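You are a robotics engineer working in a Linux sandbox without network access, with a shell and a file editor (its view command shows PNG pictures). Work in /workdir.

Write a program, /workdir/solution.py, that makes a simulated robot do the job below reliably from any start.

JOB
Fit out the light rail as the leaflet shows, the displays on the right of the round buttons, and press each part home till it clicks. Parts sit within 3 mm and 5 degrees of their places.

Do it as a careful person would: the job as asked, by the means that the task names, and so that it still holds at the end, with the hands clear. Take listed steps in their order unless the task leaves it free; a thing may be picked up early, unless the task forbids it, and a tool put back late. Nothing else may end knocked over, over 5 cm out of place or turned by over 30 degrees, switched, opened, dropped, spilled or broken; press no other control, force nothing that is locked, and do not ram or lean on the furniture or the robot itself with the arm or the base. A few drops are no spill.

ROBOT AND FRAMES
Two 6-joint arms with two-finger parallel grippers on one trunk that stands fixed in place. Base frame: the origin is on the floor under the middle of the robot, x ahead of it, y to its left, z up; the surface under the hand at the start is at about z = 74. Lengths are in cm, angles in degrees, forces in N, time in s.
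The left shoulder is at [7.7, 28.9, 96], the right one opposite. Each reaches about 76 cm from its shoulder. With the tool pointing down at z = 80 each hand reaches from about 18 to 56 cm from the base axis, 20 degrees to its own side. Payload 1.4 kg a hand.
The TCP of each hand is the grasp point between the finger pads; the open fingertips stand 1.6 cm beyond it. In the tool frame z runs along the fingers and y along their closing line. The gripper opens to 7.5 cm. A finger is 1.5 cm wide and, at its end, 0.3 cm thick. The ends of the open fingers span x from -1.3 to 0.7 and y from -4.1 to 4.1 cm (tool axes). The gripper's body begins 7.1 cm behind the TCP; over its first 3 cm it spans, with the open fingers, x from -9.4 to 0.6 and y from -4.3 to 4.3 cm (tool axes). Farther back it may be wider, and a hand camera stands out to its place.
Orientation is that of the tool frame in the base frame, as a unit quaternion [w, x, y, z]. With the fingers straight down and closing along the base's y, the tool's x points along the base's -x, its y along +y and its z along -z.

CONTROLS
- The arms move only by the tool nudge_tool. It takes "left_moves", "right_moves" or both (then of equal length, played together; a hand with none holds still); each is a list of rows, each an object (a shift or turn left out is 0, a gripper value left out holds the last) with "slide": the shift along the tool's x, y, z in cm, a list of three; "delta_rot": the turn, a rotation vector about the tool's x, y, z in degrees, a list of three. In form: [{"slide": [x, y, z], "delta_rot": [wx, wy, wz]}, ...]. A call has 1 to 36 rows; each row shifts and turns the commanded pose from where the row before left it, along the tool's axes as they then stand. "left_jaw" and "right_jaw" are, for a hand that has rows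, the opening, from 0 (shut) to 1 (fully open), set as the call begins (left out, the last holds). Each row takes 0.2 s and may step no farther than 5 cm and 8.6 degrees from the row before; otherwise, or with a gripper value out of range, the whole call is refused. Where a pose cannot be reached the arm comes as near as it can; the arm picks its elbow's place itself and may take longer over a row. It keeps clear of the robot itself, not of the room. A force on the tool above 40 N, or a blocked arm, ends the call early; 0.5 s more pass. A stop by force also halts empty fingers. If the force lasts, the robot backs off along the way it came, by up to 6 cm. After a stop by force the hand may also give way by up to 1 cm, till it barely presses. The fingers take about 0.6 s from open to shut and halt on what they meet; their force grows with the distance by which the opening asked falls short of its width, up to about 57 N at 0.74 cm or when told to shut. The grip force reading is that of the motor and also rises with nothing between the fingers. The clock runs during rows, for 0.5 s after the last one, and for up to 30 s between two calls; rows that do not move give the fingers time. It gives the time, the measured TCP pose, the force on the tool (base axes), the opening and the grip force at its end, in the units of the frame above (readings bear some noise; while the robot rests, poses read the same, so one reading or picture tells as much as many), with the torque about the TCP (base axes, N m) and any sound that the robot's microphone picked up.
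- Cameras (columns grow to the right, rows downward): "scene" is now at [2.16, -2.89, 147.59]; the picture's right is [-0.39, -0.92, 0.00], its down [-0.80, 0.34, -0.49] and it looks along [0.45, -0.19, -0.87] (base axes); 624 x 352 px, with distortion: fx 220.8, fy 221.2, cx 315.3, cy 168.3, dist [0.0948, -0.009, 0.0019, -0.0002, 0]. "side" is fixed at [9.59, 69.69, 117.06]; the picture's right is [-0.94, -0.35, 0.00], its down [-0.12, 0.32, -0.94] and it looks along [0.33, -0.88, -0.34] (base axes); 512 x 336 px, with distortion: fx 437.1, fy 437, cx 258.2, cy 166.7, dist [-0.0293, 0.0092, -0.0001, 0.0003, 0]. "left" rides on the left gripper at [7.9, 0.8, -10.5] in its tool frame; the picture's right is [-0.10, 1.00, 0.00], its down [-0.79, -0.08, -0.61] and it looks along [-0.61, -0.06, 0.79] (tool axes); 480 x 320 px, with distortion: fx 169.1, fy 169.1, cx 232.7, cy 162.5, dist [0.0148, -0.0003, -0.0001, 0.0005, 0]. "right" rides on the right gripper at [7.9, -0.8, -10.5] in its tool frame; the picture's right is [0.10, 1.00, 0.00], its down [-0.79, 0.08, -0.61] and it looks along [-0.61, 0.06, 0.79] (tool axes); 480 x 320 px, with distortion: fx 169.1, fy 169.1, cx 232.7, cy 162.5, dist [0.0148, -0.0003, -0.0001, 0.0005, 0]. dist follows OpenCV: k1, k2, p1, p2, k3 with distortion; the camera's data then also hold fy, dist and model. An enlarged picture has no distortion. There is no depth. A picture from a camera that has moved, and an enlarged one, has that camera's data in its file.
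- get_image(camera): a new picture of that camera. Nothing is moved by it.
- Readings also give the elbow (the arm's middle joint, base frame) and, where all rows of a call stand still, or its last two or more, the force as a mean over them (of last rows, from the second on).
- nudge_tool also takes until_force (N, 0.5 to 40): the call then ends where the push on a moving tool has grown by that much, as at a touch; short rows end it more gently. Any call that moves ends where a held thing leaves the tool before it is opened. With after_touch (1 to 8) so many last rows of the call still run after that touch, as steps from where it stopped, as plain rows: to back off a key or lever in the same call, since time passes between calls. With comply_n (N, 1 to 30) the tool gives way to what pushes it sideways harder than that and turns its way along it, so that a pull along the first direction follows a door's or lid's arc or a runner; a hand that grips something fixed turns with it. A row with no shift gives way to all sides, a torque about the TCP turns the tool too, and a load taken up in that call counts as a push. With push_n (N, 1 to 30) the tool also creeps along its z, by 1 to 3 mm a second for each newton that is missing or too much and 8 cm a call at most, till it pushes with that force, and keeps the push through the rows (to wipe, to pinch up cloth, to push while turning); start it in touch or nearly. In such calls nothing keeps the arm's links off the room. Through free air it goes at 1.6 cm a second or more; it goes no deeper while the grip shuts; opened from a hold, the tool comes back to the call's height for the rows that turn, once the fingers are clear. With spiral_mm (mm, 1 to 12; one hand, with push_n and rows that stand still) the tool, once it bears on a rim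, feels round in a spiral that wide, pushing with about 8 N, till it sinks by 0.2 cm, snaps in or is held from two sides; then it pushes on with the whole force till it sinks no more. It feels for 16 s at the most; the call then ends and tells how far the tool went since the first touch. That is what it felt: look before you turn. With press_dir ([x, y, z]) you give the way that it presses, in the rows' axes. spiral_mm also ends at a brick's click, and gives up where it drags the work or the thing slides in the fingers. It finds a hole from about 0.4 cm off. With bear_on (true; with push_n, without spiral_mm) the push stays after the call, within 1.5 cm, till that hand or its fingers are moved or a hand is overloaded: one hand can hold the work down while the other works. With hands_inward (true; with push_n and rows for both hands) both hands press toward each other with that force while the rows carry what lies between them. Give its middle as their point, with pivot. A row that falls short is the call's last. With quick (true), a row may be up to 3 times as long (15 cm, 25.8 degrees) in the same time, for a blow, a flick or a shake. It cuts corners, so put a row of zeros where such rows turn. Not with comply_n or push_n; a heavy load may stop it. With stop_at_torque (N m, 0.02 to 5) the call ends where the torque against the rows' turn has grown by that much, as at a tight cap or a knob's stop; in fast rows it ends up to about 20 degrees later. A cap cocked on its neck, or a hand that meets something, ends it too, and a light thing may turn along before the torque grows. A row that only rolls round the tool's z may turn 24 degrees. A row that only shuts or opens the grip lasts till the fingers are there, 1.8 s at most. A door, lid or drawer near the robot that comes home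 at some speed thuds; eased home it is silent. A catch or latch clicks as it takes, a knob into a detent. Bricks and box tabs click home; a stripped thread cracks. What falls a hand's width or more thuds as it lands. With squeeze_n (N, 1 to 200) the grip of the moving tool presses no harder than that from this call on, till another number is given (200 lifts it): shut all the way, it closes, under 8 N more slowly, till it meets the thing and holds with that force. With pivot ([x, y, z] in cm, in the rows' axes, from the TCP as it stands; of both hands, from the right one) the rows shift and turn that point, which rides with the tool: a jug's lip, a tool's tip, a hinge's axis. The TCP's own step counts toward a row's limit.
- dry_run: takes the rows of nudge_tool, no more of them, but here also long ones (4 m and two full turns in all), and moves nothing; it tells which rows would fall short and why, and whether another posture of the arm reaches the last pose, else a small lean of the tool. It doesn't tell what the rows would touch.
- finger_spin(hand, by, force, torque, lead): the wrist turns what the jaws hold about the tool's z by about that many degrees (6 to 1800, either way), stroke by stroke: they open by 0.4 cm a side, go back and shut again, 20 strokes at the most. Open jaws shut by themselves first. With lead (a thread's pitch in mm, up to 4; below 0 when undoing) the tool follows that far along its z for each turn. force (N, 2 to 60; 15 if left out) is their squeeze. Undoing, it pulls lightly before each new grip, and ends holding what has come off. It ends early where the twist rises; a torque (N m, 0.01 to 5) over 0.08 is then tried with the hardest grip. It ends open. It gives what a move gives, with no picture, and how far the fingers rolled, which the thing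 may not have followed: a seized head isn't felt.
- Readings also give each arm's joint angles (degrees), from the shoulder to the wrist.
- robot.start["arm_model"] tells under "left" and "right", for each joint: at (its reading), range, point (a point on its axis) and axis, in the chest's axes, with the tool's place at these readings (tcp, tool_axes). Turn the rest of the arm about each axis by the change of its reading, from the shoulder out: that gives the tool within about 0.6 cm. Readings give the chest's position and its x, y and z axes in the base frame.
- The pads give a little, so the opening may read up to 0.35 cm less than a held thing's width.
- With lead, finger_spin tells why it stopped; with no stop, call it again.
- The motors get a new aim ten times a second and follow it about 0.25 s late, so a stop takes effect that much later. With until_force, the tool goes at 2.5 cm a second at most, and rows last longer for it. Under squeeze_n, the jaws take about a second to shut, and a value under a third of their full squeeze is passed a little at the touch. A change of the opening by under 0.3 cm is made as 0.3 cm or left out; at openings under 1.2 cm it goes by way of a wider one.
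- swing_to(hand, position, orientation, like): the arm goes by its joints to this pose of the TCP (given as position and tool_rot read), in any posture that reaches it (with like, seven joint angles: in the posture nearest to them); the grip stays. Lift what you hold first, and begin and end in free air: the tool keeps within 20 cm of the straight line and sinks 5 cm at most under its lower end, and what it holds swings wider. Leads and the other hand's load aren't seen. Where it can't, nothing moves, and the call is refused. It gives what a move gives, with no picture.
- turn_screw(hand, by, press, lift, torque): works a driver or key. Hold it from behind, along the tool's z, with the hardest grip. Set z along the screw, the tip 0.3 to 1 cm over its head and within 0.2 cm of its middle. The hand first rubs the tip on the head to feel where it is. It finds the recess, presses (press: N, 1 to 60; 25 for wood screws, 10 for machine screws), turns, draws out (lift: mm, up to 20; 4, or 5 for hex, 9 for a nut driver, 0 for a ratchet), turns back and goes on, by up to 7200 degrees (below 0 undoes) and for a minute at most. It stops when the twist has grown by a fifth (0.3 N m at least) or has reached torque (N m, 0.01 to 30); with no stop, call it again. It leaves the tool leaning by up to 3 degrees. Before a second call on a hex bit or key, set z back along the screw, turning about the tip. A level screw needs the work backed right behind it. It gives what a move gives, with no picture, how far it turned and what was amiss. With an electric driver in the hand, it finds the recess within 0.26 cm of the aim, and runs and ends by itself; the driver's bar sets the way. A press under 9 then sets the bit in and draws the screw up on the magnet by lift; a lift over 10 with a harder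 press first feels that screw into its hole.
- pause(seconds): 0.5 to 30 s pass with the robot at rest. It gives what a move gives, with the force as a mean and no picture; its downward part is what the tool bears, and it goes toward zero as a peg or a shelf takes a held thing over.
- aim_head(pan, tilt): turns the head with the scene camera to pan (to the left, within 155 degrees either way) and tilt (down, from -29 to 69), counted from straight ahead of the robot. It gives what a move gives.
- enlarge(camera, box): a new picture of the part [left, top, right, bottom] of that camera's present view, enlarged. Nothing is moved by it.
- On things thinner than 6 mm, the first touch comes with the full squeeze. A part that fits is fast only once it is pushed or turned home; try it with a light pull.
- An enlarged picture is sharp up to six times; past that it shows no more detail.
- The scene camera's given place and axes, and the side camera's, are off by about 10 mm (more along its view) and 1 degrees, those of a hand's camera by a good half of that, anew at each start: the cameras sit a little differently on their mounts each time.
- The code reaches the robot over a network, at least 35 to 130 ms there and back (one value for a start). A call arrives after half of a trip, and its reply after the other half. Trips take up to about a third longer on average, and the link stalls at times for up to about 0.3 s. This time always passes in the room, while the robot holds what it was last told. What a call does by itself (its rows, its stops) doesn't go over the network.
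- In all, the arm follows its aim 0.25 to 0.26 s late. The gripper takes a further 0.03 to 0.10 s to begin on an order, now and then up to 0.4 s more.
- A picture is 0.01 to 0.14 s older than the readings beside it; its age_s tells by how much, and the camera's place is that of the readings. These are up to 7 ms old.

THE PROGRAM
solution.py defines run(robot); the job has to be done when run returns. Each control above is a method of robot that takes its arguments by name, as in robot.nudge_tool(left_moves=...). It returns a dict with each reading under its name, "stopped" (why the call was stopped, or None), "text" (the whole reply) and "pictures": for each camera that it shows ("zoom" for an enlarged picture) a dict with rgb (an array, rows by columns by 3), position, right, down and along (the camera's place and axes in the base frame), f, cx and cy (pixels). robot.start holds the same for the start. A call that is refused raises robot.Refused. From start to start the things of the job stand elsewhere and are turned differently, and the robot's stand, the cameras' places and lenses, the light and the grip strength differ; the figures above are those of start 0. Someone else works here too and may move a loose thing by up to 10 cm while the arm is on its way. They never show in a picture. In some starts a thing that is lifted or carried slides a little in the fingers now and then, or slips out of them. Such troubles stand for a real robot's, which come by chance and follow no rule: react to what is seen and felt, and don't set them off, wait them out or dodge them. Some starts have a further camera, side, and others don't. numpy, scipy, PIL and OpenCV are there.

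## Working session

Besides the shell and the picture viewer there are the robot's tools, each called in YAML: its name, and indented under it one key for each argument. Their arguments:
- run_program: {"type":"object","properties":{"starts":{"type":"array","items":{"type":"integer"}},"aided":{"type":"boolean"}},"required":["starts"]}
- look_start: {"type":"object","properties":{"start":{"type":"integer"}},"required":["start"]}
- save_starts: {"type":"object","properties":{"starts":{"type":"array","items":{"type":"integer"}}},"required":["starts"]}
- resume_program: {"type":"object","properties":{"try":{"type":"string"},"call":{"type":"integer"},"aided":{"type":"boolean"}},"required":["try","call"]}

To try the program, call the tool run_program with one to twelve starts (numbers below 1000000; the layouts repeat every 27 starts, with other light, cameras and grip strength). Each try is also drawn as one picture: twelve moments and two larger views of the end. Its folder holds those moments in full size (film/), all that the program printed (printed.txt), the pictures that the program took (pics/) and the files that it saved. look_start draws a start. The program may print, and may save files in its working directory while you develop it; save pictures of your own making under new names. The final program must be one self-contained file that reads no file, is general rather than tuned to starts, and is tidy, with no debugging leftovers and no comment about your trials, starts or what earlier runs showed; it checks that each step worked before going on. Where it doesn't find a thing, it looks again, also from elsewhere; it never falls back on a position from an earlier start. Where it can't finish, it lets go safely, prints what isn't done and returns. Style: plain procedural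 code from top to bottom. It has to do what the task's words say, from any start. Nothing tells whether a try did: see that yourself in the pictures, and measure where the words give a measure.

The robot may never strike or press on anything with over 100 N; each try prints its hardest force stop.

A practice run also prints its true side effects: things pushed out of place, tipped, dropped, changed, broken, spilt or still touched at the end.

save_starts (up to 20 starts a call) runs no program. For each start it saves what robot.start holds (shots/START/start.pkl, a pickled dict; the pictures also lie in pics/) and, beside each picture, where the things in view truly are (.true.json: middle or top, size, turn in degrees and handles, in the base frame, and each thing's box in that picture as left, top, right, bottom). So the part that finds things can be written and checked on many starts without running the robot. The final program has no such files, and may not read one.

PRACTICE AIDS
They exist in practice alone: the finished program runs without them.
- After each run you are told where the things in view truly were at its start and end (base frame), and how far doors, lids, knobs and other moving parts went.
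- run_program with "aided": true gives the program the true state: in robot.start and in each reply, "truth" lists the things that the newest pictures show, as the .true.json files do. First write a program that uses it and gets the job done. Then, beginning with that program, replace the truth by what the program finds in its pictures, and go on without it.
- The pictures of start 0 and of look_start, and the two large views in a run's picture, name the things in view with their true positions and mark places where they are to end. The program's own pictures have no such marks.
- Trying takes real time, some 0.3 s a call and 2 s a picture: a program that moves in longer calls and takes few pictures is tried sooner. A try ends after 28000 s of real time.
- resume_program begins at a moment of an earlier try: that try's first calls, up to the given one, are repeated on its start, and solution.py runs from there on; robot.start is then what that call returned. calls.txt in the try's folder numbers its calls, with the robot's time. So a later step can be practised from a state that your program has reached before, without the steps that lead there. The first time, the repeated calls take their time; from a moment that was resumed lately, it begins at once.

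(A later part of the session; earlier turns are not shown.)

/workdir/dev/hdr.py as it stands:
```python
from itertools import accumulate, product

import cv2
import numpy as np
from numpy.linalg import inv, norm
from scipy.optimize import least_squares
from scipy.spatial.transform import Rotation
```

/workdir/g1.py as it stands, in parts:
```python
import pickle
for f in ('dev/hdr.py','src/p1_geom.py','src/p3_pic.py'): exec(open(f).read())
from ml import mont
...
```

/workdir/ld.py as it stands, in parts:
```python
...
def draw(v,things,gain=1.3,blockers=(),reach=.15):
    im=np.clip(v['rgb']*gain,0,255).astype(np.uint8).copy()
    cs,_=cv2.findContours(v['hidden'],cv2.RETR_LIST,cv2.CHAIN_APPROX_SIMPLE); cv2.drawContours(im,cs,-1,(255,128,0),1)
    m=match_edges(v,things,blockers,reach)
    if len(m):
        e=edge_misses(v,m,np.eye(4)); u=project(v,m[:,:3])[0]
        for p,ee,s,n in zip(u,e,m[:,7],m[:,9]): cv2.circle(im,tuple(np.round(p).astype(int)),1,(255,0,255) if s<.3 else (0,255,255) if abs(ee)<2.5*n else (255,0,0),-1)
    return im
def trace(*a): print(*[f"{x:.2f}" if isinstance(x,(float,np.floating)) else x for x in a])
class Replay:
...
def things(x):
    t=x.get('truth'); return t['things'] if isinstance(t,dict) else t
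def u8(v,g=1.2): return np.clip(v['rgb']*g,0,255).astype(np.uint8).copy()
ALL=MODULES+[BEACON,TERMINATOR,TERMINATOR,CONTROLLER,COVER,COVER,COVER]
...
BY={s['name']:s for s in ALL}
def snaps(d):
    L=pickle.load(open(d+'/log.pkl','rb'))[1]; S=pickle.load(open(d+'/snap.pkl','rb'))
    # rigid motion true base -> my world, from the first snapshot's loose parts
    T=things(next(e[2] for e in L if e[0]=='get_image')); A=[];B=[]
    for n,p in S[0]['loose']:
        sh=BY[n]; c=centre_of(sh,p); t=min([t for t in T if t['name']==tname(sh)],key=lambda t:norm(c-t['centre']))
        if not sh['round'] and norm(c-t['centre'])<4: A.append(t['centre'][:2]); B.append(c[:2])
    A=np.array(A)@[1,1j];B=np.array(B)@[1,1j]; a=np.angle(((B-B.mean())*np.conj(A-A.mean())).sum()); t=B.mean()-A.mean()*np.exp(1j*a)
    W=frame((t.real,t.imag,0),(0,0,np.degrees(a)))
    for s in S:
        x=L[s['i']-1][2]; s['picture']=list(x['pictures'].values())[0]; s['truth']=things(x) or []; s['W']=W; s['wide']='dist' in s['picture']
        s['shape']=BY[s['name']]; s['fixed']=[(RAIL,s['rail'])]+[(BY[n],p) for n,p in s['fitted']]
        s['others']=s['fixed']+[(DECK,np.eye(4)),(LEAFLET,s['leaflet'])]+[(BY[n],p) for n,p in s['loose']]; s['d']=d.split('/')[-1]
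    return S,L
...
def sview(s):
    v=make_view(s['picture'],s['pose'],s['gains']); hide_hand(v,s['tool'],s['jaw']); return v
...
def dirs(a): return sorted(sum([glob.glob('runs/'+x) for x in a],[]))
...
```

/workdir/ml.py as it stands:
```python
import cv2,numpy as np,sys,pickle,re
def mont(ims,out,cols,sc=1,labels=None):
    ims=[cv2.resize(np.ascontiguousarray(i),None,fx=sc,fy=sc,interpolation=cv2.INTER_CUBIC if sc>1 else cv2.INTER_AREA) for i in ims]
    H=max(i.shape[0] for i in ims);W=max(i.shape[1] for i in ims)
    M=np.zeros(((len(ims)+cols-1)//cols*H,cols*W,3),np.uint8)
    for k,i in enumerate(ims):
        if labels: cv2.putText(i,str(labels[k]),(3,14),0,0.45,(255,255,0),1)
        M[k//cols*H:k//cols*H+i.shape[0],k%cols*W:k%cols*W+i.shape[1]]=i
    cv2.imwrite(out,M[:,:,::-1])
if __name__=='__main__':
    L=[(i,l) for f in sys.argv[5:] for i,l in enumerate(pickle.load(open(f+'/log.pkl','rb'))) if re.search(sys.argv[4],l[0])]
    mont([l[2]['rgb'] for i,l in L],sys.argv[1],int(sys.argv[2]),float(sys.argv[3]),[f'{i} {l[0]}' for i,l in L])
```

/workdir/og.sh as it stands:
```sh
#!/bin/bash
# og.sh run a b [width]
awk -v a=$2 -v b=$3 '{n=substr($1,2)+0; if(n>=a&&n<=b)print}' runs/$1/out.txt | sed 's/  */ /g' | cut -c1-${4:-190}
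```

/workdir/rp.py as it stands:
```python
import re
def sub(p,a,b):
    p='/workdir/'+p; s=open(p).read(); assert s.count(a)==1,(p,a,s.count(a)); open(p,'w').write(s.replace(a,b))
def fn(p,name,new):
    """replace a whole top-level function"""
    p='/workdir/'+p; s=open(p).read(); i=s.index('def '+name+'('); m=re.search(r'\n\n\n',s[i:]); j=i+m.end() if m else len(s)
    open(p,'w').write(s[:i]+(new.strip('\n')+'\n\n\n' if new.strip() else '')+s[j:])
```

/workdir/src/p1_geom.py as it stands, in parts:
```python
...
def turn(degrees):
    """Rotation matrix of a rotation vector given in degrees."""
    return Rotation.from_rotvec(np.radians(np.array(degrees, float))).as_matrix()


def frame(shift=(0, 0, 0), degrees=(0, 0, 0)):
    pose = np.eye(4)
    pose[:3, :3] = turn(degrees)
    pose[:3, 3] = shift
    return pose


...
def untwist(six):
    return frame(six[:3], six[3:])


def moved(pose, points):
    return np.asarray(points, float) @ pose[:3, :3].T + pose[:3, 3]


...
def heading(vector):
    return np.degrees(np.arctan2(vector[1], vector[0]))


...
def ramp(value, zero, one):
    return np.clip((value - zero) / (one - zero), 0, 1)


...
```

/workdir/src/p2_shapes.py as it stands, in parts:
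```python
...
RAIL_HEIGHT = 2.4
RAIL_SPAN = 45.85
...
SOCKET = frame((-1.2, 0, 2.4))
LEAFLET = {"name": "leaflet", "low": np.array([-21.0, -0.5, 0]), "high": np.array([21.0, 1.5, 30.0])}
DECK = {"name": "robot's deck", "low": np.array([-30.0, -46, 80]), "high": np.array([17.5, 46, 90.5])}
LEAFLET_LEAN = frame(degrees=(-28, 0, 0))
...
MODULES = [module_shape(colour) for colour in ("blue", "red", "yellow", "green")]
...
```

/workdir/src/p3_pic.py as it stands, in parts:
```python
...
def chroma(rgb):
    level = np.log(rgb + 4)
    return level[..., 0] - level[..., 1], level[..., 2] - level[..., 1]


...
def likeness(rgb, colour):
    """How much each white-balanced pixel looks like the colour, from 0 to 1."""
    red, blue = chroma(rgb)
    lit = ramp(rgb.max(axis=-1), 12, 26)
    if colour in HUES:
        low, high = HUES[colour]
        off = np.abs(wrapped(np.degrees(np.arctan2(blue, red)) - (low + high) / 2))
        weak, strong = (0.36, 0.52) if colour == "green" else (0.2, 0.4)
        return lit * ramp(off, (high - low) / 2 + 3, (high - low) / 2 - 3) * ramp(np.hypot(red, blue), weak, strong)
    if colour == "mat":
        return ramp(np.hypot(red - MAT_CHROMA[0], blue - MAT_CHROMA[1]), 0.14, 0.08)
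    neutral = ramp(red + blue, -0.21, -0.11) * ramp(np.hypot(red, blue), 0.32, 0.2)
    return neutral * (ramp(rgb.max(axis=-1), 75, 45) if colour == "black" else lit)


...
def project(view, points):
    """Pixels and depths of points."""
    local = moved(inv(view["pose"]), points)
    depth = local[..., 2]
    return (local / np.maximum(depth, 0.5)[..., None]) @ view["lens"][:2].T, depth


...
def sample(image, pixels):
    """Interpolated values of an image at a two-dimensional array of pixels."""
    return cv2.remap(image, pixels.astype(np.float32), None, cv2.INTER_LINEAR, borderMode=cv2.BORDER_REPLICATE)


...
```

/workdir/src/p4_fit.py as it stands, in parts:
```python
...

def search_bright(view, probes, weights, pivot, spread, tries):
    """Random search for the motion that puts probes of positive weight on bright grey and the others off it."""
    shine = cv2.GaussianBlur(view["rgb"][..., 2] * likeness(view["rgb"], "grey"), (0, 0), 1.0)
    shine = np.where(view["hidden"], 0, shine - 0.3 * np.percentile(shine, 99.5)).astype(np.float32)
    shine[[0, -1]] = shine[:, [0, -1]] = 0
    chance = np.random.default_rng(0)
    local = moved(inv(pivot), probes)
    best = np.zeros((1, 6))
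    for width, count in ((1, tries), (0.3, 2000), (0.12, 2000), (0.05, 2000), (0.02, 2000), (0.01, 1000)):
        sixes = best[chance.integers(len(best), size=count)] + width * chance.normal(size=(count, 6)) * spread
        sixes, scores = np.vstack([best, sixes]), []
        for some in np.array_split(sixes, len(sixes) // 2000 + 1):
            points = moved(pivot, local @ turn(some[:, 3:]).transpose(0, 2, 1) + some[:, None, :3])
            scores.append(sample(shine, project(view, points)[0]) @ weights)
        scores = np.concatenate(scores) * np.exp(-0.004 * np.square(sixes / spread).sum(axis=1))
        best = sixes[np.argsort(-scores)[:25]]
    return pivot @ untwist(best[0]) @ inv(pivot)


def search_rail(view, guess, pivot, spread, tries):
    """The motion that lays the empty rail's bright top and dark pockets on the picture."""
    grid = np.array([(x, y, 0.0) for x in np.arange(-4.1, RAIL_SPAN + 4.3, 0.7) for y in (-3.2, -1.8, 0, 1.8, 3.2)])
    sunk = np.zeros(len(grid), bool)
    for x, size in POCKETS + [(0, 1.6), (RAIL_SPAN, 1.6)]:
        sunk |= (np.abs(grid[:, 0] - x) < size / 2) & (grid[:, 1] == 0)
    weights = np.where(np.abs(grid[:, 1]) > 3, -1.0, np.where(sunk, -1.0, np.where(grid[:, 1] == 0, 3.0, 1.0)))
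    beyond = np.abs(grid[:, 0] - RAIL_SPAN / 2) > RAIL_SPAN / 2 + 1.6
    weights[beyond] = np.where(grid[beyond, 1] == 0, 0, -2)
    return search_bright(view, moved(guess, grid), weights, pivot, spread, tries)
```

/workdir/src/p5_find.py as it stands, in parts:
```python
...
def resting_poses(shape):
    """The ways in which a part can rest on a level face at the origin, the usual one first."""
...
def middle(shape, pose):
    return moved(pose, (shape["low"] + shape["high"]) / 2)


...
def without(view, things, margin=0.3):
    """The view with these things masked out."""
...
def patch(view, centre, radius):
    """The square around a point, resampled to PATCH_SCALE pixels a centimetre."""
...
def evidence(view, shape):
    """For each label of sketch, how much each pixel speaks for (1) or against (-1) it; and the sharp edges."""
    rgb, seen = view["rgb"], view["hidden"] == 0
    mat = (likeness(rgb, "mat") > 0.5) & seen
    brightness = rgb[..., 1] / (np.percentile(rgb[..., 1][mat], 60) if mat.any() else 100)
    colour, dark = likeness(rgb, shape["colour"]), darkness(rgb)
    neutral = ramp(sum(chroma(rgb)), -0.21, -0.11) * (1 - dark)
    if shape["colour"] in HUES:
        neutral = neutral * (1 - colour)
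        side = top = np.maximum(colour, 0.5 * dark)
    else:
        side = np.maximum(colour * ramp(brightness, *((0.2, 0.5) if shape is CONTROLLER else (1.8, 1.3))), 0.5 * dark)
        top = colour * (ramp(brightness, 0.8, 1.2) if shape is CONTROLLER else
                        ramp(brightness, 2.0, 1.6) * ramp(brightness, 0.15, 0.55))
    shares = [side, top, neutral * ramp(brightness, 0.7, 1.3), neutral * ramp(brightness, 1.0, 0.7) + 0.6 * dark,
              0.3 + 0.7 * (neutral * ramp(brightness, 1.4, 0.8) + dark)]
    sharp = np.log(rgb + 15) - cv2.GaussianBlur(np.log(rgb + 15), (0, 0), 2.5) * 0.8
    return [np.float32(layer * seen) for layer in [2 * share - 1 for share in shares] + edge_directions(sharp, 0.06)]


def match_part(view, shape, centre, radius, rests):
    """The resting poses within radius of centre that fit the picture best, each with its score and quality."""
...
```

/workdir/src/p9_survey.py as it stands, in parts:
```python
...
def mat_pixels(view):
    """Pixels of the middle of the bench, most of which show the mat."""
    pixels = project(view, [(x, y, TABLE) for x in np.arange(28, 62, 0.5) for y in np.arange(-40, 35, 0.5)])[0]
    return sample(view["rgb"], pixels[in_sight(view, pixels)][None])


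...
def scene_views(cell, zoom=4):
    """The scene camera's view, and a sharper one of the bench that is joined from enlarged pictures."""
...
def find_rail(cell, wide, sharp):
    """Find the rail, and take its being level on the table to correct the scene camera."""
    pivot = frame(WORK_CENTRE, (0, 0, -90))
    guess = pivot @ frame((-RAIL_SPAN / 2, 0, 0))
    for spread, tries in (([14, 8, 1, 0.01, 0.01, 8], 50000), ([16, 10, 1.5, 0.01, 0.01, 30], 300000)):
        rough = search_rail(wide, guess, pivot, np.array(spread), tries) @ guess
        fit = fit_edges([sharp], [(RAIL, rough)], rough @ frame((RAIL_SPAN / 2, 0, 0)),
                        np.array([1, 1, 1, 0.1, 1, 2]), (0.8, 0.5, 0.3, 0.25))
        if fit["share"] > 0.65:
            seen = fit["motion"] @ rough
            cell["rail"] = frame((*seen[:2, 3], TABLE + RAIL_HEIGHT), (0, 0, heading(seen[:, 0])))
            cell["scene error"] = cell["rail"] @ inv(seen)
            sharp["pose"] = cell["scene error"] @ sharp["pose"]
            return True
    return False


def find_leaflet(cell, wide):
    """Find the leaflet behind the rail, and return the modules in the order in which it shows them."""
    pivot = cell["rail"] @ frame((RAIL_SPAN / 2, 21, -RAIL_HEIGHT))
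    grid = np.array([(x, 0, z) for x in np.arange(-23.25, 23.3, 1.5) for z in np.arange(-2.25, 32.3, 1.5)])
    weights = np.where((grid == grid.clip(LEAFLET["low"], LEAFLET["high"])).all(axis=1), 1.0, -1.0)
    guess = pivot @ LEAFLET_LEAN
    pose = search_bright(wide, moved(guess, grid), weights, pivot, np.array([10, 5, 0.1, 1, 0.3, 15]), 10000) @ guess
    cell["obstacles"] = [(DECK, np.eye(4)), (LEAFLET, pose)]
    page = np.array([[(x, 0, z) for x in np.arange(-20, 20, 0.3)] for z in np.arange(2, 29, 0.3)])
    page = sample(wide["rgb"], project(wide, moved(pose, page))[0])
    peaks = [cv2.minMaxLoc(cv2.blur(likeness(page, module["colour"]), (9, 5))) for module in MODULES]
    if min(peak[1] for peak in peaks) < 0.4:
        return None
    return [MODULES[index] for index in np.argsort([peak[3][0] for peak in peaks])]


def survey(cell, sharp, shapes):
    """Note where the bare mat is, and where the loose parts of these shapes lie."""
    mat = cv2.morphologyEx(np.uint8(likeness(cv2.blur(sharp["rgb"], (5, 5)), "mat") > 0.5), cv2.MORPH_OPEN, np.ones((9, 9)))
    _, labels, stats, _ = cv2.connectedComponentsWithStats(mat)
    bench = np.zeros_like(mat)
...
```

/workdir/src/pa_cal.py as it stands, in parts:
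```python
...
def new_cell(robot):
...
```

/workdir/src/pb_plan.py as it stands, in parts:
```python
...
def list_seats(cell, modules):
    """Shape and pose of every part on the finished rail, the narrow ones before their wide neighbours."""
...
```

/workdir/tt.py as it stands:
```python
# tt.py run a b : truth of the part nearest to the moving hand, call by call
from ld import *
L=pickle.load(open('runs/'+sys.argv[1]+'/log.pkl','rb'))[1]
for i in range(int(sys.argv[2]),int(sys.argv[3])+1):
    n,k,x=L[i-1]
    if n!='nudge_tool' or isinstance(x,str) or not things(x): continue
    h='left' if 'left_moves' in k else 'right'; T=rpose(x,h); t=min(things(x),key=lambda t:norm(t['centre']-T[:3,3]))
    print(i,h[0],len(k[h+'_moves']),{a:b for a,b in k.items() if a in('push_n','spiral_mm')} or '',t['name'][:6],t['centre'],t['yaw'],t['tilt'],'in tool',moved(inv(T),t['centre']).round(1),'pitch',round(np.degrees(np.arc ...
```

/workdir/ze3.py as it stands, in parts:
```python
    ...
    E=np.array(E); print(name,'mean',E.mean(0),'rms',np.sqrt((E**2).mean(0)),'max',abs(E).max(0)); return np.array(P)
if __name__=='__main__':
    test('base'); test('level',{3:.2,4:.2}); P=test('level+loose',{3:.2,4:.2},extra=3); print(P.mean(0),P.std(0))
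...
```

```bash
cd /workdir && export OMP_NUM_THREADS=1 && cat t3.py && cat > lf.py <<'E'
exec(open("ld.py").read())
ims=[]
for d in dirs(sys.argv[1:]):
    r=Replay(d); L=r.L; r.i=next(i for i,e in enumerate(L) if e[0]=='get_image' and e[1]['camera']=='scene')
    cell=new_cell(r)
    try: wide,sharp=scene_views(cell)
    except AssertionError: continue
    find_rail(cell,wide,sharp); t0=time.time(); o=find_leaflet(cell,wide); P=cell['obstacles'][1][1]
    t=next((t for e in L if isinstance(e[2],dict) for t in things(e[2]) or [] if t['name']=='leaflet'),None)
    if t:
        Tt=frame(t['centre'],(0,0,t['yaw']))@frame((0,-9.65,-13.3)); 
        print(d[5:],(P[:3,3]-Tt[:3,3]).round(1),round(heading(P[:,0])-t['yaw']),'true',Tt[:2,3].round(1),t['yaw'],'rel rail',moved(inv(cell['rail']),Tt[:3,3]).round(1)[:2],''.join(m['colour'][0] for m in o or []),round(time.time()-t0,1))
    im=u8(wide,1); cv2.polylines(im,[np.int32(project(wide,moved(P,[(-21,0,0),(21,0,0),(21,0,30),(-21,0,30)]))[0].round())],True,(255,0,0)); ims.append(im[0:190,170:470])
mont(ims,'v/a.png',5,1)
E
python lf.py '007_*' '010_*' '008_*'
```

```text
from ld import *
ims=[]
for d in sorted(sum([glob.glob(a) for a in sys.argv[1:]],[])):
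    r=Replay(d); cell=new_cell(r); r.i=[e[0] for e in r.L].index('get_image'); T=things(r.L[r.i][2])
    wide,sharp=scene_views(cell); ok=find_rail(cell,wide,sharp)
    m=find_leaflet(cell,wide); im=u8(wide)
    c=project(wide,moved(cell['obstacles'][1][1],[(-21,0,0),(21,0,0),(21,0,30),(-21,0,30)]))[0]
    cv2.polylines(im,[np.round(c).astype(np.int32)],True,(255,0,255)); ims.append(im[20:180,190:400])
    t0=time.time(); survey(cell,sharp,ALL); print(d,round(time.time()-t0,1),compare(cell,T))
mont(ims,'v/a.png',4,1.6)
008_start5 [2.5 2.1 0.1] 1 true [68.3 -6.6] -86.0 rel rail [24.1 19.5] bryg 0.6
008_start9 [-0.9 -0.2 -0. ] 1 true [70.7  2.8] -86.0 rel rail [12.4 23.1] bryg 0.7
010_start11 [ 0.9 -0.1  0. ] 0 true [66.6  4.3] -103.0 rel rail [16.2 18.7] bryg 0.7
010_start13 [-2.  -1.2  0. ] -1 true [ 70.6 -23.1] -97.0 rel rail [31.9 24.3] bryg 0.8
010_start17 [ 1.8 -0.1  0.1] -2 true [ 76.4 -10.6] -86.0 rel rail [20.9 23.3] bryg 0.7
010_start21 [13.1 -2.4 -0. ] -1 true [66.7 -7.9] -85.0 rel rail [19.8 19.1] bryg 0.7
010_start3 [ 3.4 -1.7  0.1] -1 true [ 65.  -17.6] -92.0 rel rail [21.9 21. ] bryg 0.7
010_start7 [ 1.9 -0.5  0.1] 0 true [ 74.5 -11.4] -87.0 rel rail [26.4 20.8] bryg 0.7
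010_start8 [-0.  -0.4  0. ] -2 true [69.2 -5.2] -83.0 rel rail [25.  22.6] bryg 0.7
010_start9 [-0.9 -0.2  0. ] 1 true [70.7  2.8] -86.0 rel rail [12.4 23.1] bryg 0.7
```

View /workdir/v/a.png

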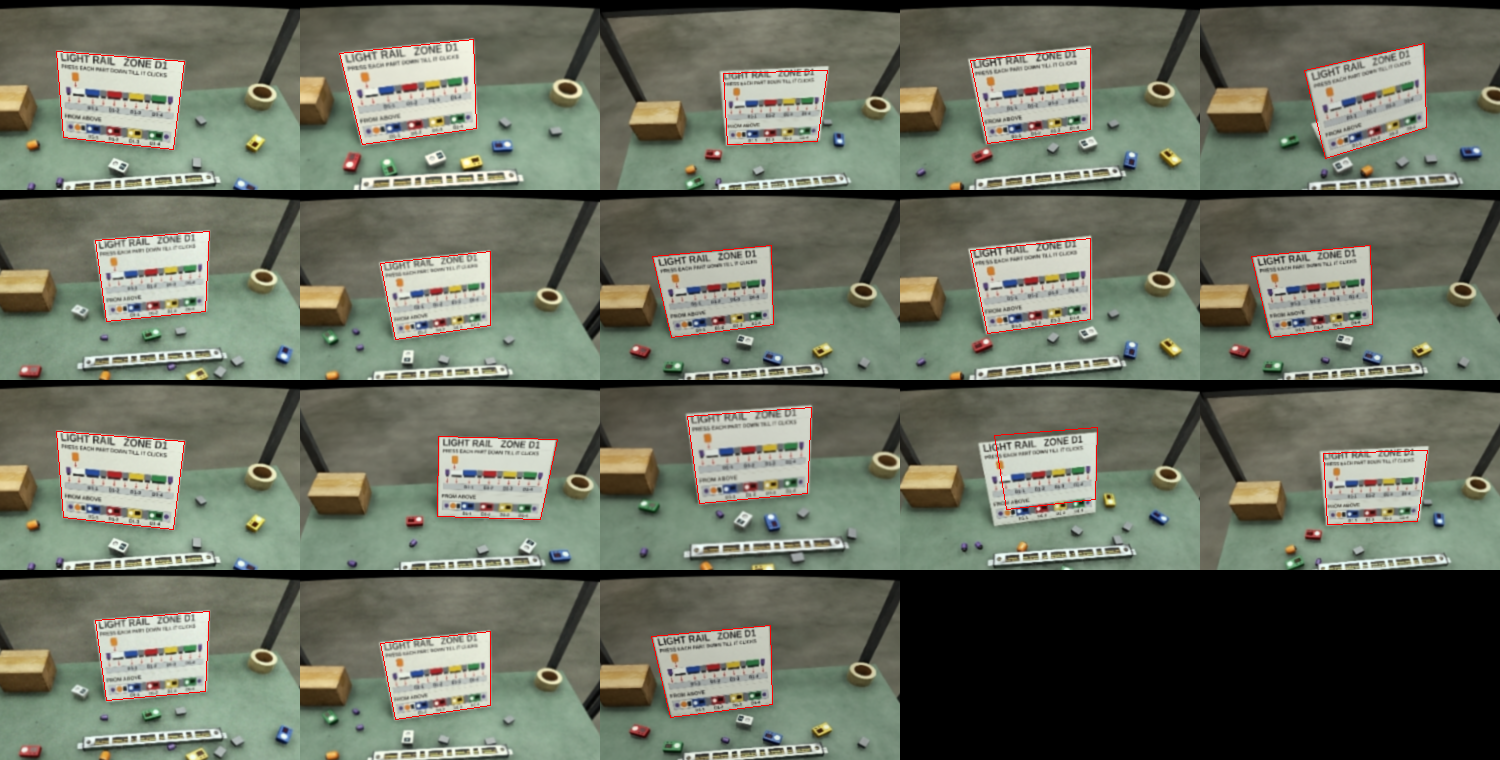

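```bash
cd /workdir && export OMP_NUM_THREADS=1 && python - <<'E'
from rp import *
fn('src/p4_fit.py','search_bright','''
def search_bright(view, shine, probes, weights, pivot, spread, tries):
    """Random search for the motion that puts probes of positive weight where a map is bright and the others off it."""
    shine = np.where(view["hidden"], 0, shine).astype(np.float32)
    shine[[0, -1]] = shine[:, [0, -1]] = 0
    chance = np.random.default_rng(0)
    local = moved(inv(pivot), probes)
    best = np.zeros((1, 6))
    for width, count in ((1, tries), (0.3, 2000), (0.12, 2000), (0.05, 2000), (0.02, 2000), (0.01, 1000)):
        sixes = best[chance.integers(len(best), size=count)] + width * chance.normal(size=(count, 6)) * spread
        sixes, scores = np.vstack([best, sixes]), []
        for some in np.array_split(sixes, len(sixes) // 2000 + 1):
            points = moved(pivot, local @ turn(some[:, 3:]).transpose(0, 2, 1) + some[:, None, :3])
            scores.append(sample(shine, project(view, points)[0]) @ weights)
        scores = np.concatenate(scores) * np.exp(-0.004 * np.square(sixes / spread).sum(axis=1))
        best = sixes[np.argsort(-scores)[:25]]
    return pivot @ untwist(best[0]) @ inv(pivot)
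''')
sub('src/p4_fit.py','''    return search_bright(view, moved(guess, grid), weights, pivot, spread, tries)''','''    shine = cv2.GaussianBlur(view["rgb"][..., 2] * likeness(view["rgb"], "grey"), (0, 0), 1.0)
    return search_bright(view, shine - 0.3 * np.percentile(shine, 99.5), moved(guess, grid), weights, pivot, spread, tries)''')
sub('src/p9_survey.py','''            sharp["pose"] = cell["scene error"] @ sharp["pose"]''','''            wide["pose"] = sharp["pose"] = cell["scene error"] @ sharp["pose"]''')
fn('src/p9_survey.py','find_leaflet','''
def find_leaflet(cell, wide):
    """Find the leaflet behind the rail, and return the modules in the order in which it shows them."""
    paper = cv2.morphologyEx(wide["rgb"][..., 0], cv2.MORPH_CLOSE, np.ones((5, 5)))
    paper = ramp(paper / np.percentile(mat_pixels(wide)[..., 0], 80), 0.9, 1.6) - 0.4
    pivot = cell["rail"] @ frame((RAIL_SPAN / 2, 21, -RAIL_HEIGHT))
    grid = np.array([(x, 0, z) for x in np.arange(-23.25, 23.3, 1.5) for z in np.arange(-2.25, 32.3, 1.5)])
    inset = np.minimum(grid - LEAFLET["low"], LEAFLET["high"] - grid)[:, ::2].min(axis=1)
    rim, weights, guess = grid[inset < 3], np.sign(inset[inset < 3]), pivot @ LEAFLET_LEAN
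    pose = search_bright(wide, paper, moved(guess, rim), weights, pivot, np.array([10, 5, 0.1, 1, 0.3, 15]), 30000) @ guess
    cell["obstacles"] = [(DECK, np.eye(4)), (LEAFLET, pose), (LEAFLET_STAND, pose @ inv(LEAFLET_LEAN))]
    contrast = 2 * np.mean(sample(paper, project(wide, moved(pose, rim[None]))[0]) * weights)
    page = np.array([[(x, 0, z) for x in np.arange(-20, 20, 0.3)] for z in np.arange(2, 29, 0.3)])
    page = sample(wide["rgb"], project(wide, moved(pose, page))[0])
    peaks = [cv2.minMaxLoc(cv2.blur(likeness(page, module["colour"]), (9, 5))) for module in MODULES]
    trace("leaflet", contrast, min(peak[1] for peak in peaks))
    if contrast < 0.2 or min(peak[1] for peak in peaks) < 0.4:
        return None
    return [MODULES[index] for index in np.argsort([peak[3][0] for peak in peaks])]
''')
sub('src/p2_shapes.py','''DECK = {''','''LEAFLET_STAND = {"name": "leaflet's stand", "low": np.array([-19.0, 6, 0]), "high": np.array([19.0, 19.5, 10])}
DECK = {''')
E
python lf.py '007_*' '010_*' '008_*' '009_*' | paste - - | cut -c1-150
```

```text
leaflet 0.67 1.00	leaflet 0.77 1.00
leaflet 0.68 1.00	leaflet 0.78 1.00
leaflet 0.78 1.00	leaflet 0.72 1.00
leaflet 0.74 1.00	leaflet 0.75 1.00
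leaflet 0.78 1.00	008_start5 [1.6 2.1 0.1] 1 true [68.3 -6.6] -86.0 rel rail [24.1 19.5] bryg 0.7
leaflet 0.77 1.00	008_start9 [ 0.2 -0.2  0. ] 0 true [70.7  2.8] -86.0 rel rail [12.4 23.1] bryg 0.7
leaflet 0.68 1.00	009_start3 [ 2.  -1.4  0. ] 0 true [ 65.  -17.6] -92.0 rel rail [21.9 21. ] bryg 0.7
leaflet 0.78 1.00	009_start5 [1.6 2.1 0.1] 1 true [68.3 -6.6] -86.0 rel rail [24.1 19.5] bryg 0.7
leaflet 0.78 1.00	009_start6 [-0.5  0.3  0. ] -1 true [ 67.6 -19.4] -73.0 rel rail [24.9 20.4] bryg 0.7
leaflet 0.77 1.00	009_start9 [ 0.2 -0.2  0. ] 0 true [70.7  2.8] -86.0 rel rail [12.4 23.1] bryg 0.7
leaflet 0.67 1.00	010_start11 [ 0.7  0.  -0. ] -1 true [66.6  4.3] -103.0 rel rail [16.2 18.7] bryg 0.7
leaflet 0.72 1.00	010_start13 [-1.1 -1.6  0. ] -1 true [ 70.6 -23.1] -97.0 rel rail [31.9 24.3] bryg 0.7
leaflet 0.78 1.00	010_start17 [ 0.9 -0.2  0. ] -1 true [ 76.4 -10.6] -86.0 rel rail [20.9 23.3] bryg 0.7
leaflet 0.77 1.00	010_start21 [ 0.7  1.3 -0. ] 0 true [66.7 -7.9] -85.0 rel rail [19.8 19.1] bryg 0.7
leaflet 0.68 1.00	010_start3 [ 2.  -1.4  0. ] 0 true [ 65.  -17.6] -92.0 rel rail [21.9 21. ] bryg 0.7
leaflet 0.72 1.00	010_start7 [ 1.6 -0.6  0. ] 0 true [ 74.5 -11.4] -87.0 rel rail [26.4 20.8] bryg 0.7
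leaflet 0.74 1.00	010_start8 [-0.8 -0.6 -0. ] -1 true [69.2 -5.2] -83.0 rel rail [25.  22.6] bryg 0.7
leaflet 0.77 1.00	010_start9 [ 0.2 -0.2  0. ] 0 true [70.7  2.8] -86.0 rel rail [12.4 23.1] bryg 0.7
```

```bash
cd /workdir && export OMP_NUM_THREADS=1 && python - <<'E'
from rp import *
sub('src/p2_shapes.py','np.array([-21.0, -0.5, 0])','np.array([-21.0, -1.0, 0])')
E
./og.sh 010_start13 366 400 150; cat > x1.py <<'E'
from ld import *
S,L=snaps('runs/010_start13'); ims=[]
for s in S:
    if 366<s['i']<=392 and s['by']=='inspect':
        v=sview(s); ims+=[u8(v,1.5),cv2.cvtColor(np.uint8(255*likeness(v['rgb'],'green')),cv2.COLOR_GRAY2RGB)]
        c=middle(s['shape'],s['part']); f=match_part(without(patch(v,c,10),s['others']),s['shape'],c,3,resting_poses(s['shape'])[:1]); print(s['i'],[(round(m['score']),round(m['quality'],2)) for m in f])
mont(ims,'v/a.png',4,.7)
E
python x1.py
```

```text
[366] DONE yellow module
[371] seen [ 0.21 -0.01 0.15 -0.01 -0.15 -0.31] 0.72 0.90
[371] green module left 4.12 False [-5, -5] [40.97 -5.53] [ 30. -10.]
[373] check [ 0.03 0.02 -0. -0.1 0.02 0.21] 0.97
[376] at [-0.03 0.02 0.07 0.06 -0.06 -0.38] [-1.8, 1.7, 0.9]
[377] shut 3.92
[380] held [-0.07 -0.03 -0.22 -0.11 -0.03 -0.23] 0.99 132
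[382] held [ 0.01 -0. -0.02 -0. 0.09 -0.02] 0.76 102
[384] down [-0.08 -0.14 0.45 0.28 0.05 -0.14] [0.1, 0.6, 3.4]
[392] UNSEEN green module
[400] SURVEY []
371 [(2673, np.float64(0.72))]
391 [(1383, np.float64(-0.0))]
392 [(611, np.float64(-0.21))]
```

View /workdir/v/a.png

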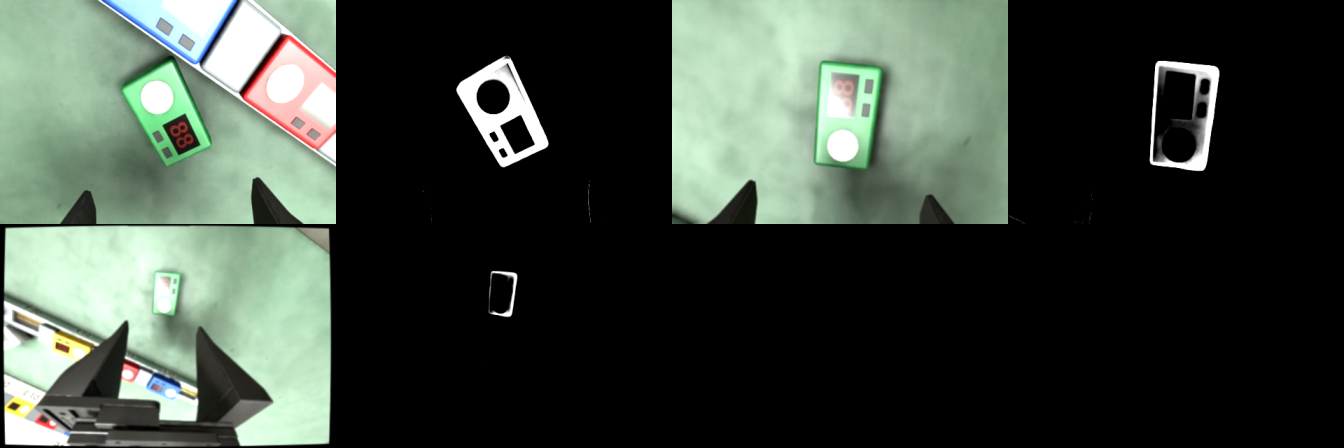

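```bash
cd /workdir && export OMP_NUM_THREADS=1 && cat > sv.py <<'E'
# sv.py run idx : rebuild the cell and the scene views whose get_image is at/after call idx
exec(open("ld.py").read())
def cell_at(d,idx):
    r=Replay('runs/'+d); L=r.L; cell=new_cell(r); r.i=[e[0] for e in L].index('get_image')
    wide,sharp=scene_views(cell); find_rail(cell,wide,sharp); cell['seats']=list_seats(cell,find_leaflet(cell,wide))
    if idx:
        r.i=next(i for i in range(idx-1,len(L)) if L[i][0]=='get_image' and L[i][1]['camera']=='scene'); cell['T']=things(L[r.i][2]); wide,sharp=scene_views(cell)
        S=[s for s in pickle.load(open('runs/'+d+'/snap.pkl','rb')) if s['i']<=r.i]; cell['fitted']=[(BY[n],p) for n,p in S[-1]['fitted']]
    return cell,wide,sharp
if __name__=='__main__':
    cell,wide,sharp=cell_at(sys.argv[1],int(sys.argv[2])); cell['tumbled']={s['name'] for s in ALL}
    survey(cell,sharp,ALL); print([(p['shape']['name'],p['pose'][:3,3].round(),round(p['match']['quality'],2),round(p['match']['share'],2)) for p in cell['loose']])
    cv2.imwrite('v/a.png',draw(dict(sharp,hidden=cell['bench']['hidden']),[(p['shape'],p['pose']) for p in cell['loose']],1.1)[...,::-1])
E
python sv.py 010_start13 393
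```

```text
leaflet 0.72 1.00
[('beacon', array([42., 17., 76.]), np.float64(0.75), np.float64(0.97)), ('zone controller', array([ 52., -35.,  75.]), np.float64(0.58), np.float64(0.81))]
```

View /workdir/v/a.png

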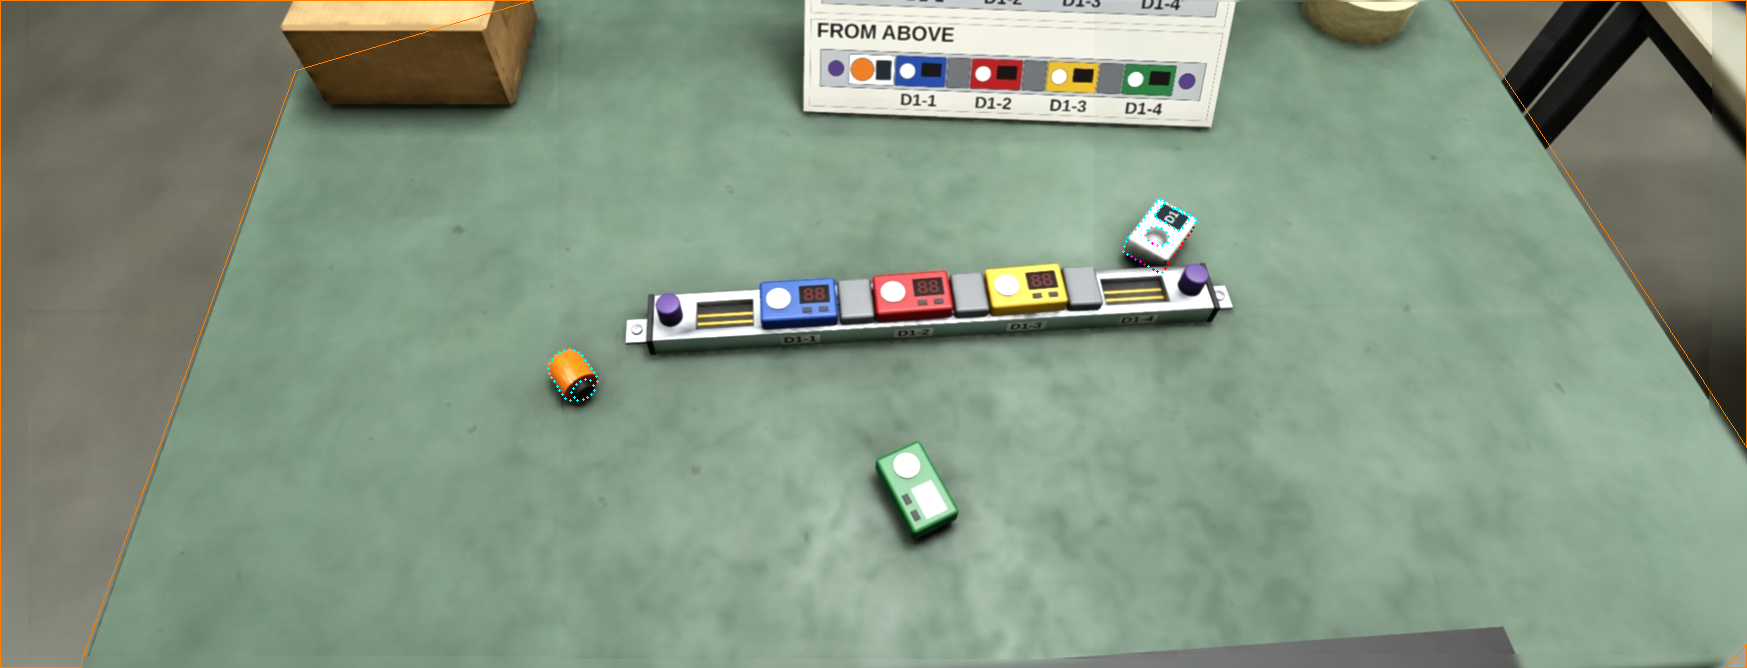

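```bash
cd /workdir && export OMP_NUM_THREADS=1 && cat > x1.py <<'E'
__name__='x'; exec(open("sv.py").read())
def rep(v,pts):
    mat=(likeness(v['rgb'],'mat')>.5)&(v['hidden']==0); m=np.percentile(v['rgb'][...,1][mat],60)
    for n,(x,y) in pts.items():
        p=v['rgb'][y,x]; c=chroma(p); print(n,p.round(),np.round(c,2),round(np.hypot(*c),2),round(heading(c)),'b',round(p[1]/m,2))
cell,wide,sharp=cell_at('010_start13',393)
rep(sharp,{'top':(900,485),'top2':(930,472),'disp':(928,498),'btn':(906,465),'mat':(850,500),'mat2':(990,560)})
S,L=snaps('runs/010_start13')
for s in S:
    if s['i']==391: rep(sview(s),{'top':(252,176),'top2':(280,185),'disp':(240,155),'btn':(247,208),'mat':(150,170)})
    if s['i']==392: rep(sview(s),{'top':(242,104),'top2':(250,110),'disp':(236,92),'mat':(200,100)})
    if s['i']==371: rep(sview(s),{'blue':(280,20),'red':(420,135),'cover':(355,50),'mat':(150,200)})
E
python x1.py
```

```text
leaflet 0.72 1.00
top [153. 206. 167.] [-0.29 -0.21] 0.36 -144 b 1.37
top2 [151. 204. 164.] [-0.3  -0.21] 0.37 -144 b 1.36
disp [249. 251. 251.] [-0.01 -0.  ] 0.01 -178 b 1.67
btn [278. 283. 280.] [-0.02 -0.01] 0.02 -148 b 1.88
mat [142. 163. 145.] [-0.13 -0.11] 0.18 -140 b 1.08
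mat2 [144. 166. 148.] [-0.14 -0.11] 0.18 -140 b 1.1
blue [227. 236. 229.] [-0.04 -0.03] 0.05 -142 b 1.85
red [248. 255. 248.] [-0.03 -0.03] 0.04 -135 b 1.99
cover [208. 218. 214.] [-0.05 -0.02] 0.05 -154 b 1.71
mat [81. 99. 83.] [-0.19 -0.17] 0.25 -138 b 0.77
top [134. 180. 142.] [-0.29 -0.23] 0.37 -142 b 1.29
top2 [115. 168. 125.] [-0.37 -0.29] 0.47 -142 b 1.2
disp [200. 195. 191.] [ 0.03 -0.02] 0.04 -37 b 1.39
btn [236. 242. 232.] [-0.03 -0.04] 0.05 -121 b 1.73
mat [133. 154. 135.] [-0.14 -0.13] 0.19 -138 b 1.1
top [156. 201. 166.] [-0.25 -0.18] 0.31 -143 b 1.26
top2 [118. 174. 130.] [-0.38 -0.29] 0.48 -143 b 1.1
disp [186. 181. 176.] [ 0.03 -0.02] 0.04 -39 b 1.14
mat [151. 173. 153.] [-0.13 -0.12] 0.17 -139 b 1.09
```

```bash
cd /workdir && export OMP_NUM_THREADS=1 && python - <<'E'
from rp import *
sub('src/p3_pic.py','''        return lit * ramp(off, (high - low) / 2 + 3, (high - low) / 2 - 3) * ramp(np.hypot(red, blue), weak, strong)
''','''        without_glare = np.hypot(red, blue) * (1 + 0.45 * ramp(rgb.max(axis=-1), 140, 190))
        return lit * ramp(off, (high - low) / 2 + 3, (high - low) / 2 - 3) * ramp(without_glare, weak, strong)
''')
sub('src/p5_find.py','neutral * ramp(brightness, 1.0, 0.7) + 0.6 * dark','neutral * (0.45 + 0.55 * ramp(brightness, 1.0, 0.7)) + 0.6 * dark')
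E
python sv.py 010_start13 393; python tt.py 010_start7 644 662; ./og.sh 010_start11 476 525 170; python tt.py 010_start11 490 516
```

```text
leaflet 0.72 1.00
[('green module', array([ 30., -10.,  75.]), np.float64(0.37), np.float64(0.97)), ('beacon', array([42., 17., 76.]), np.float64(0.75), np.float64(0.97)), ('zone controller', array([ 52., -35.,  75.]), np.float64(0.58), np.float64(0.81))]
645 l 2  beacon [52.9, 12.0, 81.5] 64.0 1 in tool [-0.3 -0.3  0.6] pitch 45 2.97 [-2.6, 0.0, 1.2] 
648 l 8 {'push_n': 14} beacon [53.0, 12.1, 80.4] 64.0 5 in tool [-0.1 -0.4  0.1] pitch 48 2.97 [-4.5, 9.4, 11.5] 
649 l 8 {'push_n': 26, 'spiral_mm': 6} beacon [53.2, 12.2, 80.5] 63.0 10 in tool [ 0.1 -0.4  0.2] pitch 53 2.97 [-10.3, 7.9, 12.5] 
650 l 4 {'push_n': 3} beacon [53.2, 12.2, 80.5] 63.0 9 in tool [ 0.  -0.4  0.3] pitch 51 2.97 [-5.3, 4.4, 8.4] 
653 l 2  beacon [53.1, 12.0, 80.4] 64.0 3 in tool [0.6 0.5 0.2] pitch 49 4.71 [-1.2, 1.4, 3.1] 
654 l 5  beacon [53.0, 9.6, 80.0] 47.0 0 in tool [0.8 1.5 6.3] pitch 47 4.66 [0.3, -0.2, -0.8] pop
655 l 2  beacon [52.9, 9.2, 80.0] 46.0 1 in tool [1.  1.8 6.7] pitch 47 0.0 [2.5, 0.0, -0.9] 
656 l 36  beacon [52.9, 8.7, 80.1] 44.0 1 in tool [-1.8 -1.2 12.3] pitch -11 0.0 [-3.0, 1.0, -1.5] 
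657 l 7  beacon [52.9, 8.7, 80.1] 44.0 1 in tool [-3.   0.1  9.3] pitch 1 0.0 [-1.3, 1.0, 0.5] 
658 l 4  beacon [52.9, 8.7, 80.1] 44.0 1 in tool [-2.8  0.5  5.1] pitch 1 0.0 [-3.3, 1.6, -0.1] 
659 l 8 {'push_n': 20} beacon [53.0, 8.5, 80.0] 44.0 4 in tool [-3.2  1.   1. ] pitch 2 0.0 [-0.6, 1.2, 5.0] 
660 l 8 {'push_n': 30} zone c [53.0, 10.8, 77.2] -90.0 0 in tool [-2.   0.6  2.8] pitch 5 0.0 [-2.5, 0.7, 27.8] snap
661 l 8  beacon [52.9, 8.8, 80.0] 44.0 1 in tool [-1.8 -0.5  7. ] pitch -2 0.0 [0.0, -0.2, -0.4] 
662 l 3  beacon [52.9, 8.8, 80.0] 44.0 1 in tool [-2.6 -0.1  9.8] pitch 0 0.0 [-2.8, 2.8, -0.1] 
[478] held [ 0.08 0.01 -0.1 -0.11 0.82 0.1 ] 0.95 110
[481] held [ 0. 0. -0.01 0. 0.06 -0. ] 0.99 135
[481] rail [-0.18 -0.08 0.23 0.21 0.26 0.08] 0.81 136 off [ 0.05 0.2 6.45 -0.11 -0.19 0.44]
[484] held [ 0. 0. -0.01 0. 0.03 -0.02] 0.99 133
[484] rail [-0.23 -0.16 0.22 0.22 0.25 0.11] 0.81 117 off [-0.13 0.35 2.56 0.7 0.44 -0.13]
[487] held [ 0. 0. -0.01 0. -0.04 -0.01] 0.94 122
[487] rail [-0.18 -0.25 0.16 0.23 0.22 0.17] 0.69 88 off [-0.32 0.61 2.01 0.89 0.77 -0.32]
[490] held [ 0.02 0. -0. 0. -0.01 -0.01] 0.88 112
[490] rail [-0.2 -0.45 0.12 0.25 0.2 0.25] 0.59 76 off [-0.24 0.58 1.76 0.67 0.75 -0.45]
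[493] held [-0.01 0.01 0.04 0.01 -0.07 -0. ] 0.84 96
[493] rail [-0.17 -0.61 0.03 0.26 0.17 0.31] 0.62 83 off [-0.33 0.62 1.53 1.11 0.75 -0.3 ]
[494] pushed [-0.36 0.69 1.79 1.38 0.54 -0.15] [1.8, 0.7, 13.9] 786.8
[495] STOP in row 8 (right hand): it sank and bears again, or is held from two sides
[495] spiral [ 0.43 -0.47 1.02 -0.65 5.68 -2.76] [-0.8, -1.4, 6.0] 804.2 / [-1.32, -1.14, -1.05]
[498] held [-0.02 0.01 0.03 0.01 -0.06 0.01] 0.79 87
[498] rail [-0.34 -0.37 0.59 0.07 0.48 -0.33] 0.53 91 off [ 0.62 -0.61 0.41 -0.43 5.04 -2.09]
[505] pressed 20 [ 1.44 0.14 -2.13] [0.5, -0.6, 6.6]
[506] pressed 30 [ 1.15 0.13 -2.87] [-1.6, -5.5, 28.3]
[507] pressed 26 [ 1.55 0.43 -2.16] [-1.1, -4.0, 9.8]
[508] pressed 30 [ 1.25 0.4 -2.74] [-0.3, -6.7, 29.1]
[514] at [ 0.09 -0.04 -0.06 0.07 0.08 0.27] [0.8, -0.1, 0.5]
[515] shut 0.00
[515] LOST
[525] SURVEY [('green module', [42.0, -19.0, 76.0, 71.0, -66.0, -66.0])]
491 r 2  light  [48.5, -20.2, 78.8] -90.0 4 in tool [-0.6  0.5  0.9] pitch -3 3.92 [3.0, 0.7, 25.5] 
494 r 8 {'push_n': 14} light  [48.5, -20.2, 78.8] -90.0 5 in tool [-0.6  0.3  1.1] pitch -3 3.92 [1.8, 0.7, 13.9] 
495 r 8 {'push_n': 26, 'spiral_mm': 6} light  [47.1, -21.2, 77.7] -93.0 1 in tool [-0.6  0.1  1.2] pitch 2 3.92 [-0.8, -1.4, 6.0] 
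496 r 4 {'push_n': 3} light  [47.1, -21.2, 77.7] -92.0 1 in tool [-0.6  0.1  1.2] pitch 2 3.92 [-2.6, -1.1, 3.8] 
499 r 2  light  [47.1, -21.2, 77.7] -93.0 0 in tool [-0.7  0.2  1.1] pitch 2 5.62 [-1.4, 0.2, 0.6] 
500 r 5  light  [47.1, -21.2, 77.7] -93.0 0 in tool [-0.6 -0.1  6.4] pitch 2 5.62 [0.7, -0.1, -1.1] 
501 r 2  light  [47.1, -21.2, 77.7] -93.0 0 in tool [-0.6 -0.1  6.4] pitch 2 0.0 [-0.1, 0.1, -1.1] 
502 r 4  light  [47.1, -21.2, 77.7] -93.0 0 in tool [-0.  -1.2  8. ] pitch -4 0.0 [-2.0, -1.3, 0.2] 
503 r 4  light  [47.1, -21.2, 77.7] -93.0 0 in tool [-0.3 -0.6  3.7] pitch -4 0.0 [-1.4, 0.5, 0.6] 
504 r 2  light  [47.1, -21.2, 77.7] -93.0 0 in tool [-0.3 -0.8  3.7] pitch -4 0.0 [-0.3, 0.8, 0.6] 
505 r 8 {'push_n': 20} light  [47.2, -21.1, 78.2] -96.0 72 in tool [-0.3 -2.  -0.5] pitch -4 0.0 [0.5, -0.6, 6.6] 
506 r 8 {'push_n': 30} light  [47.2, -21.1, 78.2] -96.0 72 in tool [-0.4 -1.6 -1.2] pitch -2 0.0 [-1.6, -5.5, 28.3] 
507 r 8 {'push_n': 26, 'spiral_mm': 6} light  [47.1, -21.0, 78.2] -97.0 70 in tool [-0.5 -2.2 -0.4] pitch -5 0.0 [-1.1, -4.0, 9.8] 
508 r 8 {'push_n': 30} light  [47.1, -21.0, 78.2] -97.0 70 in tool [-0.6 -1.9 -1. ] pitch -4 0.0 [-0.3, -6.7, 29.1] 
509 r 7  blank  [48.0, -15.5, 76.7] -91.0 0 in tool [4.9 1.6 6.9] pitch -3 0.0 [1.4, -0.4, -1.5] 
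510 r 3  blank  [48.0, -15.5, 76.7] -91.0 0 in tool [5.2 1.4 8.5] pitch -3 0.0 [0.3, -0.2, -1.2] 
511 r 4  blank  [48.0, -15.5, 76.7] -91.0 0 in tool [5.1 0.9 8.1] pitch 2 0.0 [0.8, 0.8, -1.0] 
512 r 2  blank  [48.0, -15.5, 76.7] -91.0 0 in tool [5.  0.7 8.2] pitch 2 5.7 [-1.2, -0.4, -0.4] 
513 r 4  blank  [48.0, -15.5, 76.7] -91.0 0 in tool [5.  0.7 4.8] pitch 2 5.7 [-2.2, -0.8, 0.8] 
514 r 5  blank  [48.0, -15.5, 76.7] -91.0 0 in tool [4.9 1.  2.5] pitch 2 5.7 [0.8, -0.1, 0.5] 
515 r 2  blank  [48.0, -15.5, 76.7] -91.0 0 in tool [5.  0.9 2.5] pitch 2 0.0 [-1.5, -0.9, 1.1] 
516 r 2  blank  [48.0, -15.5, 76.7] -91.0 0 in tool [5.  0.9 2.5] pitch 2 1.69 [-0.1, -0.2, -0.7] 
```

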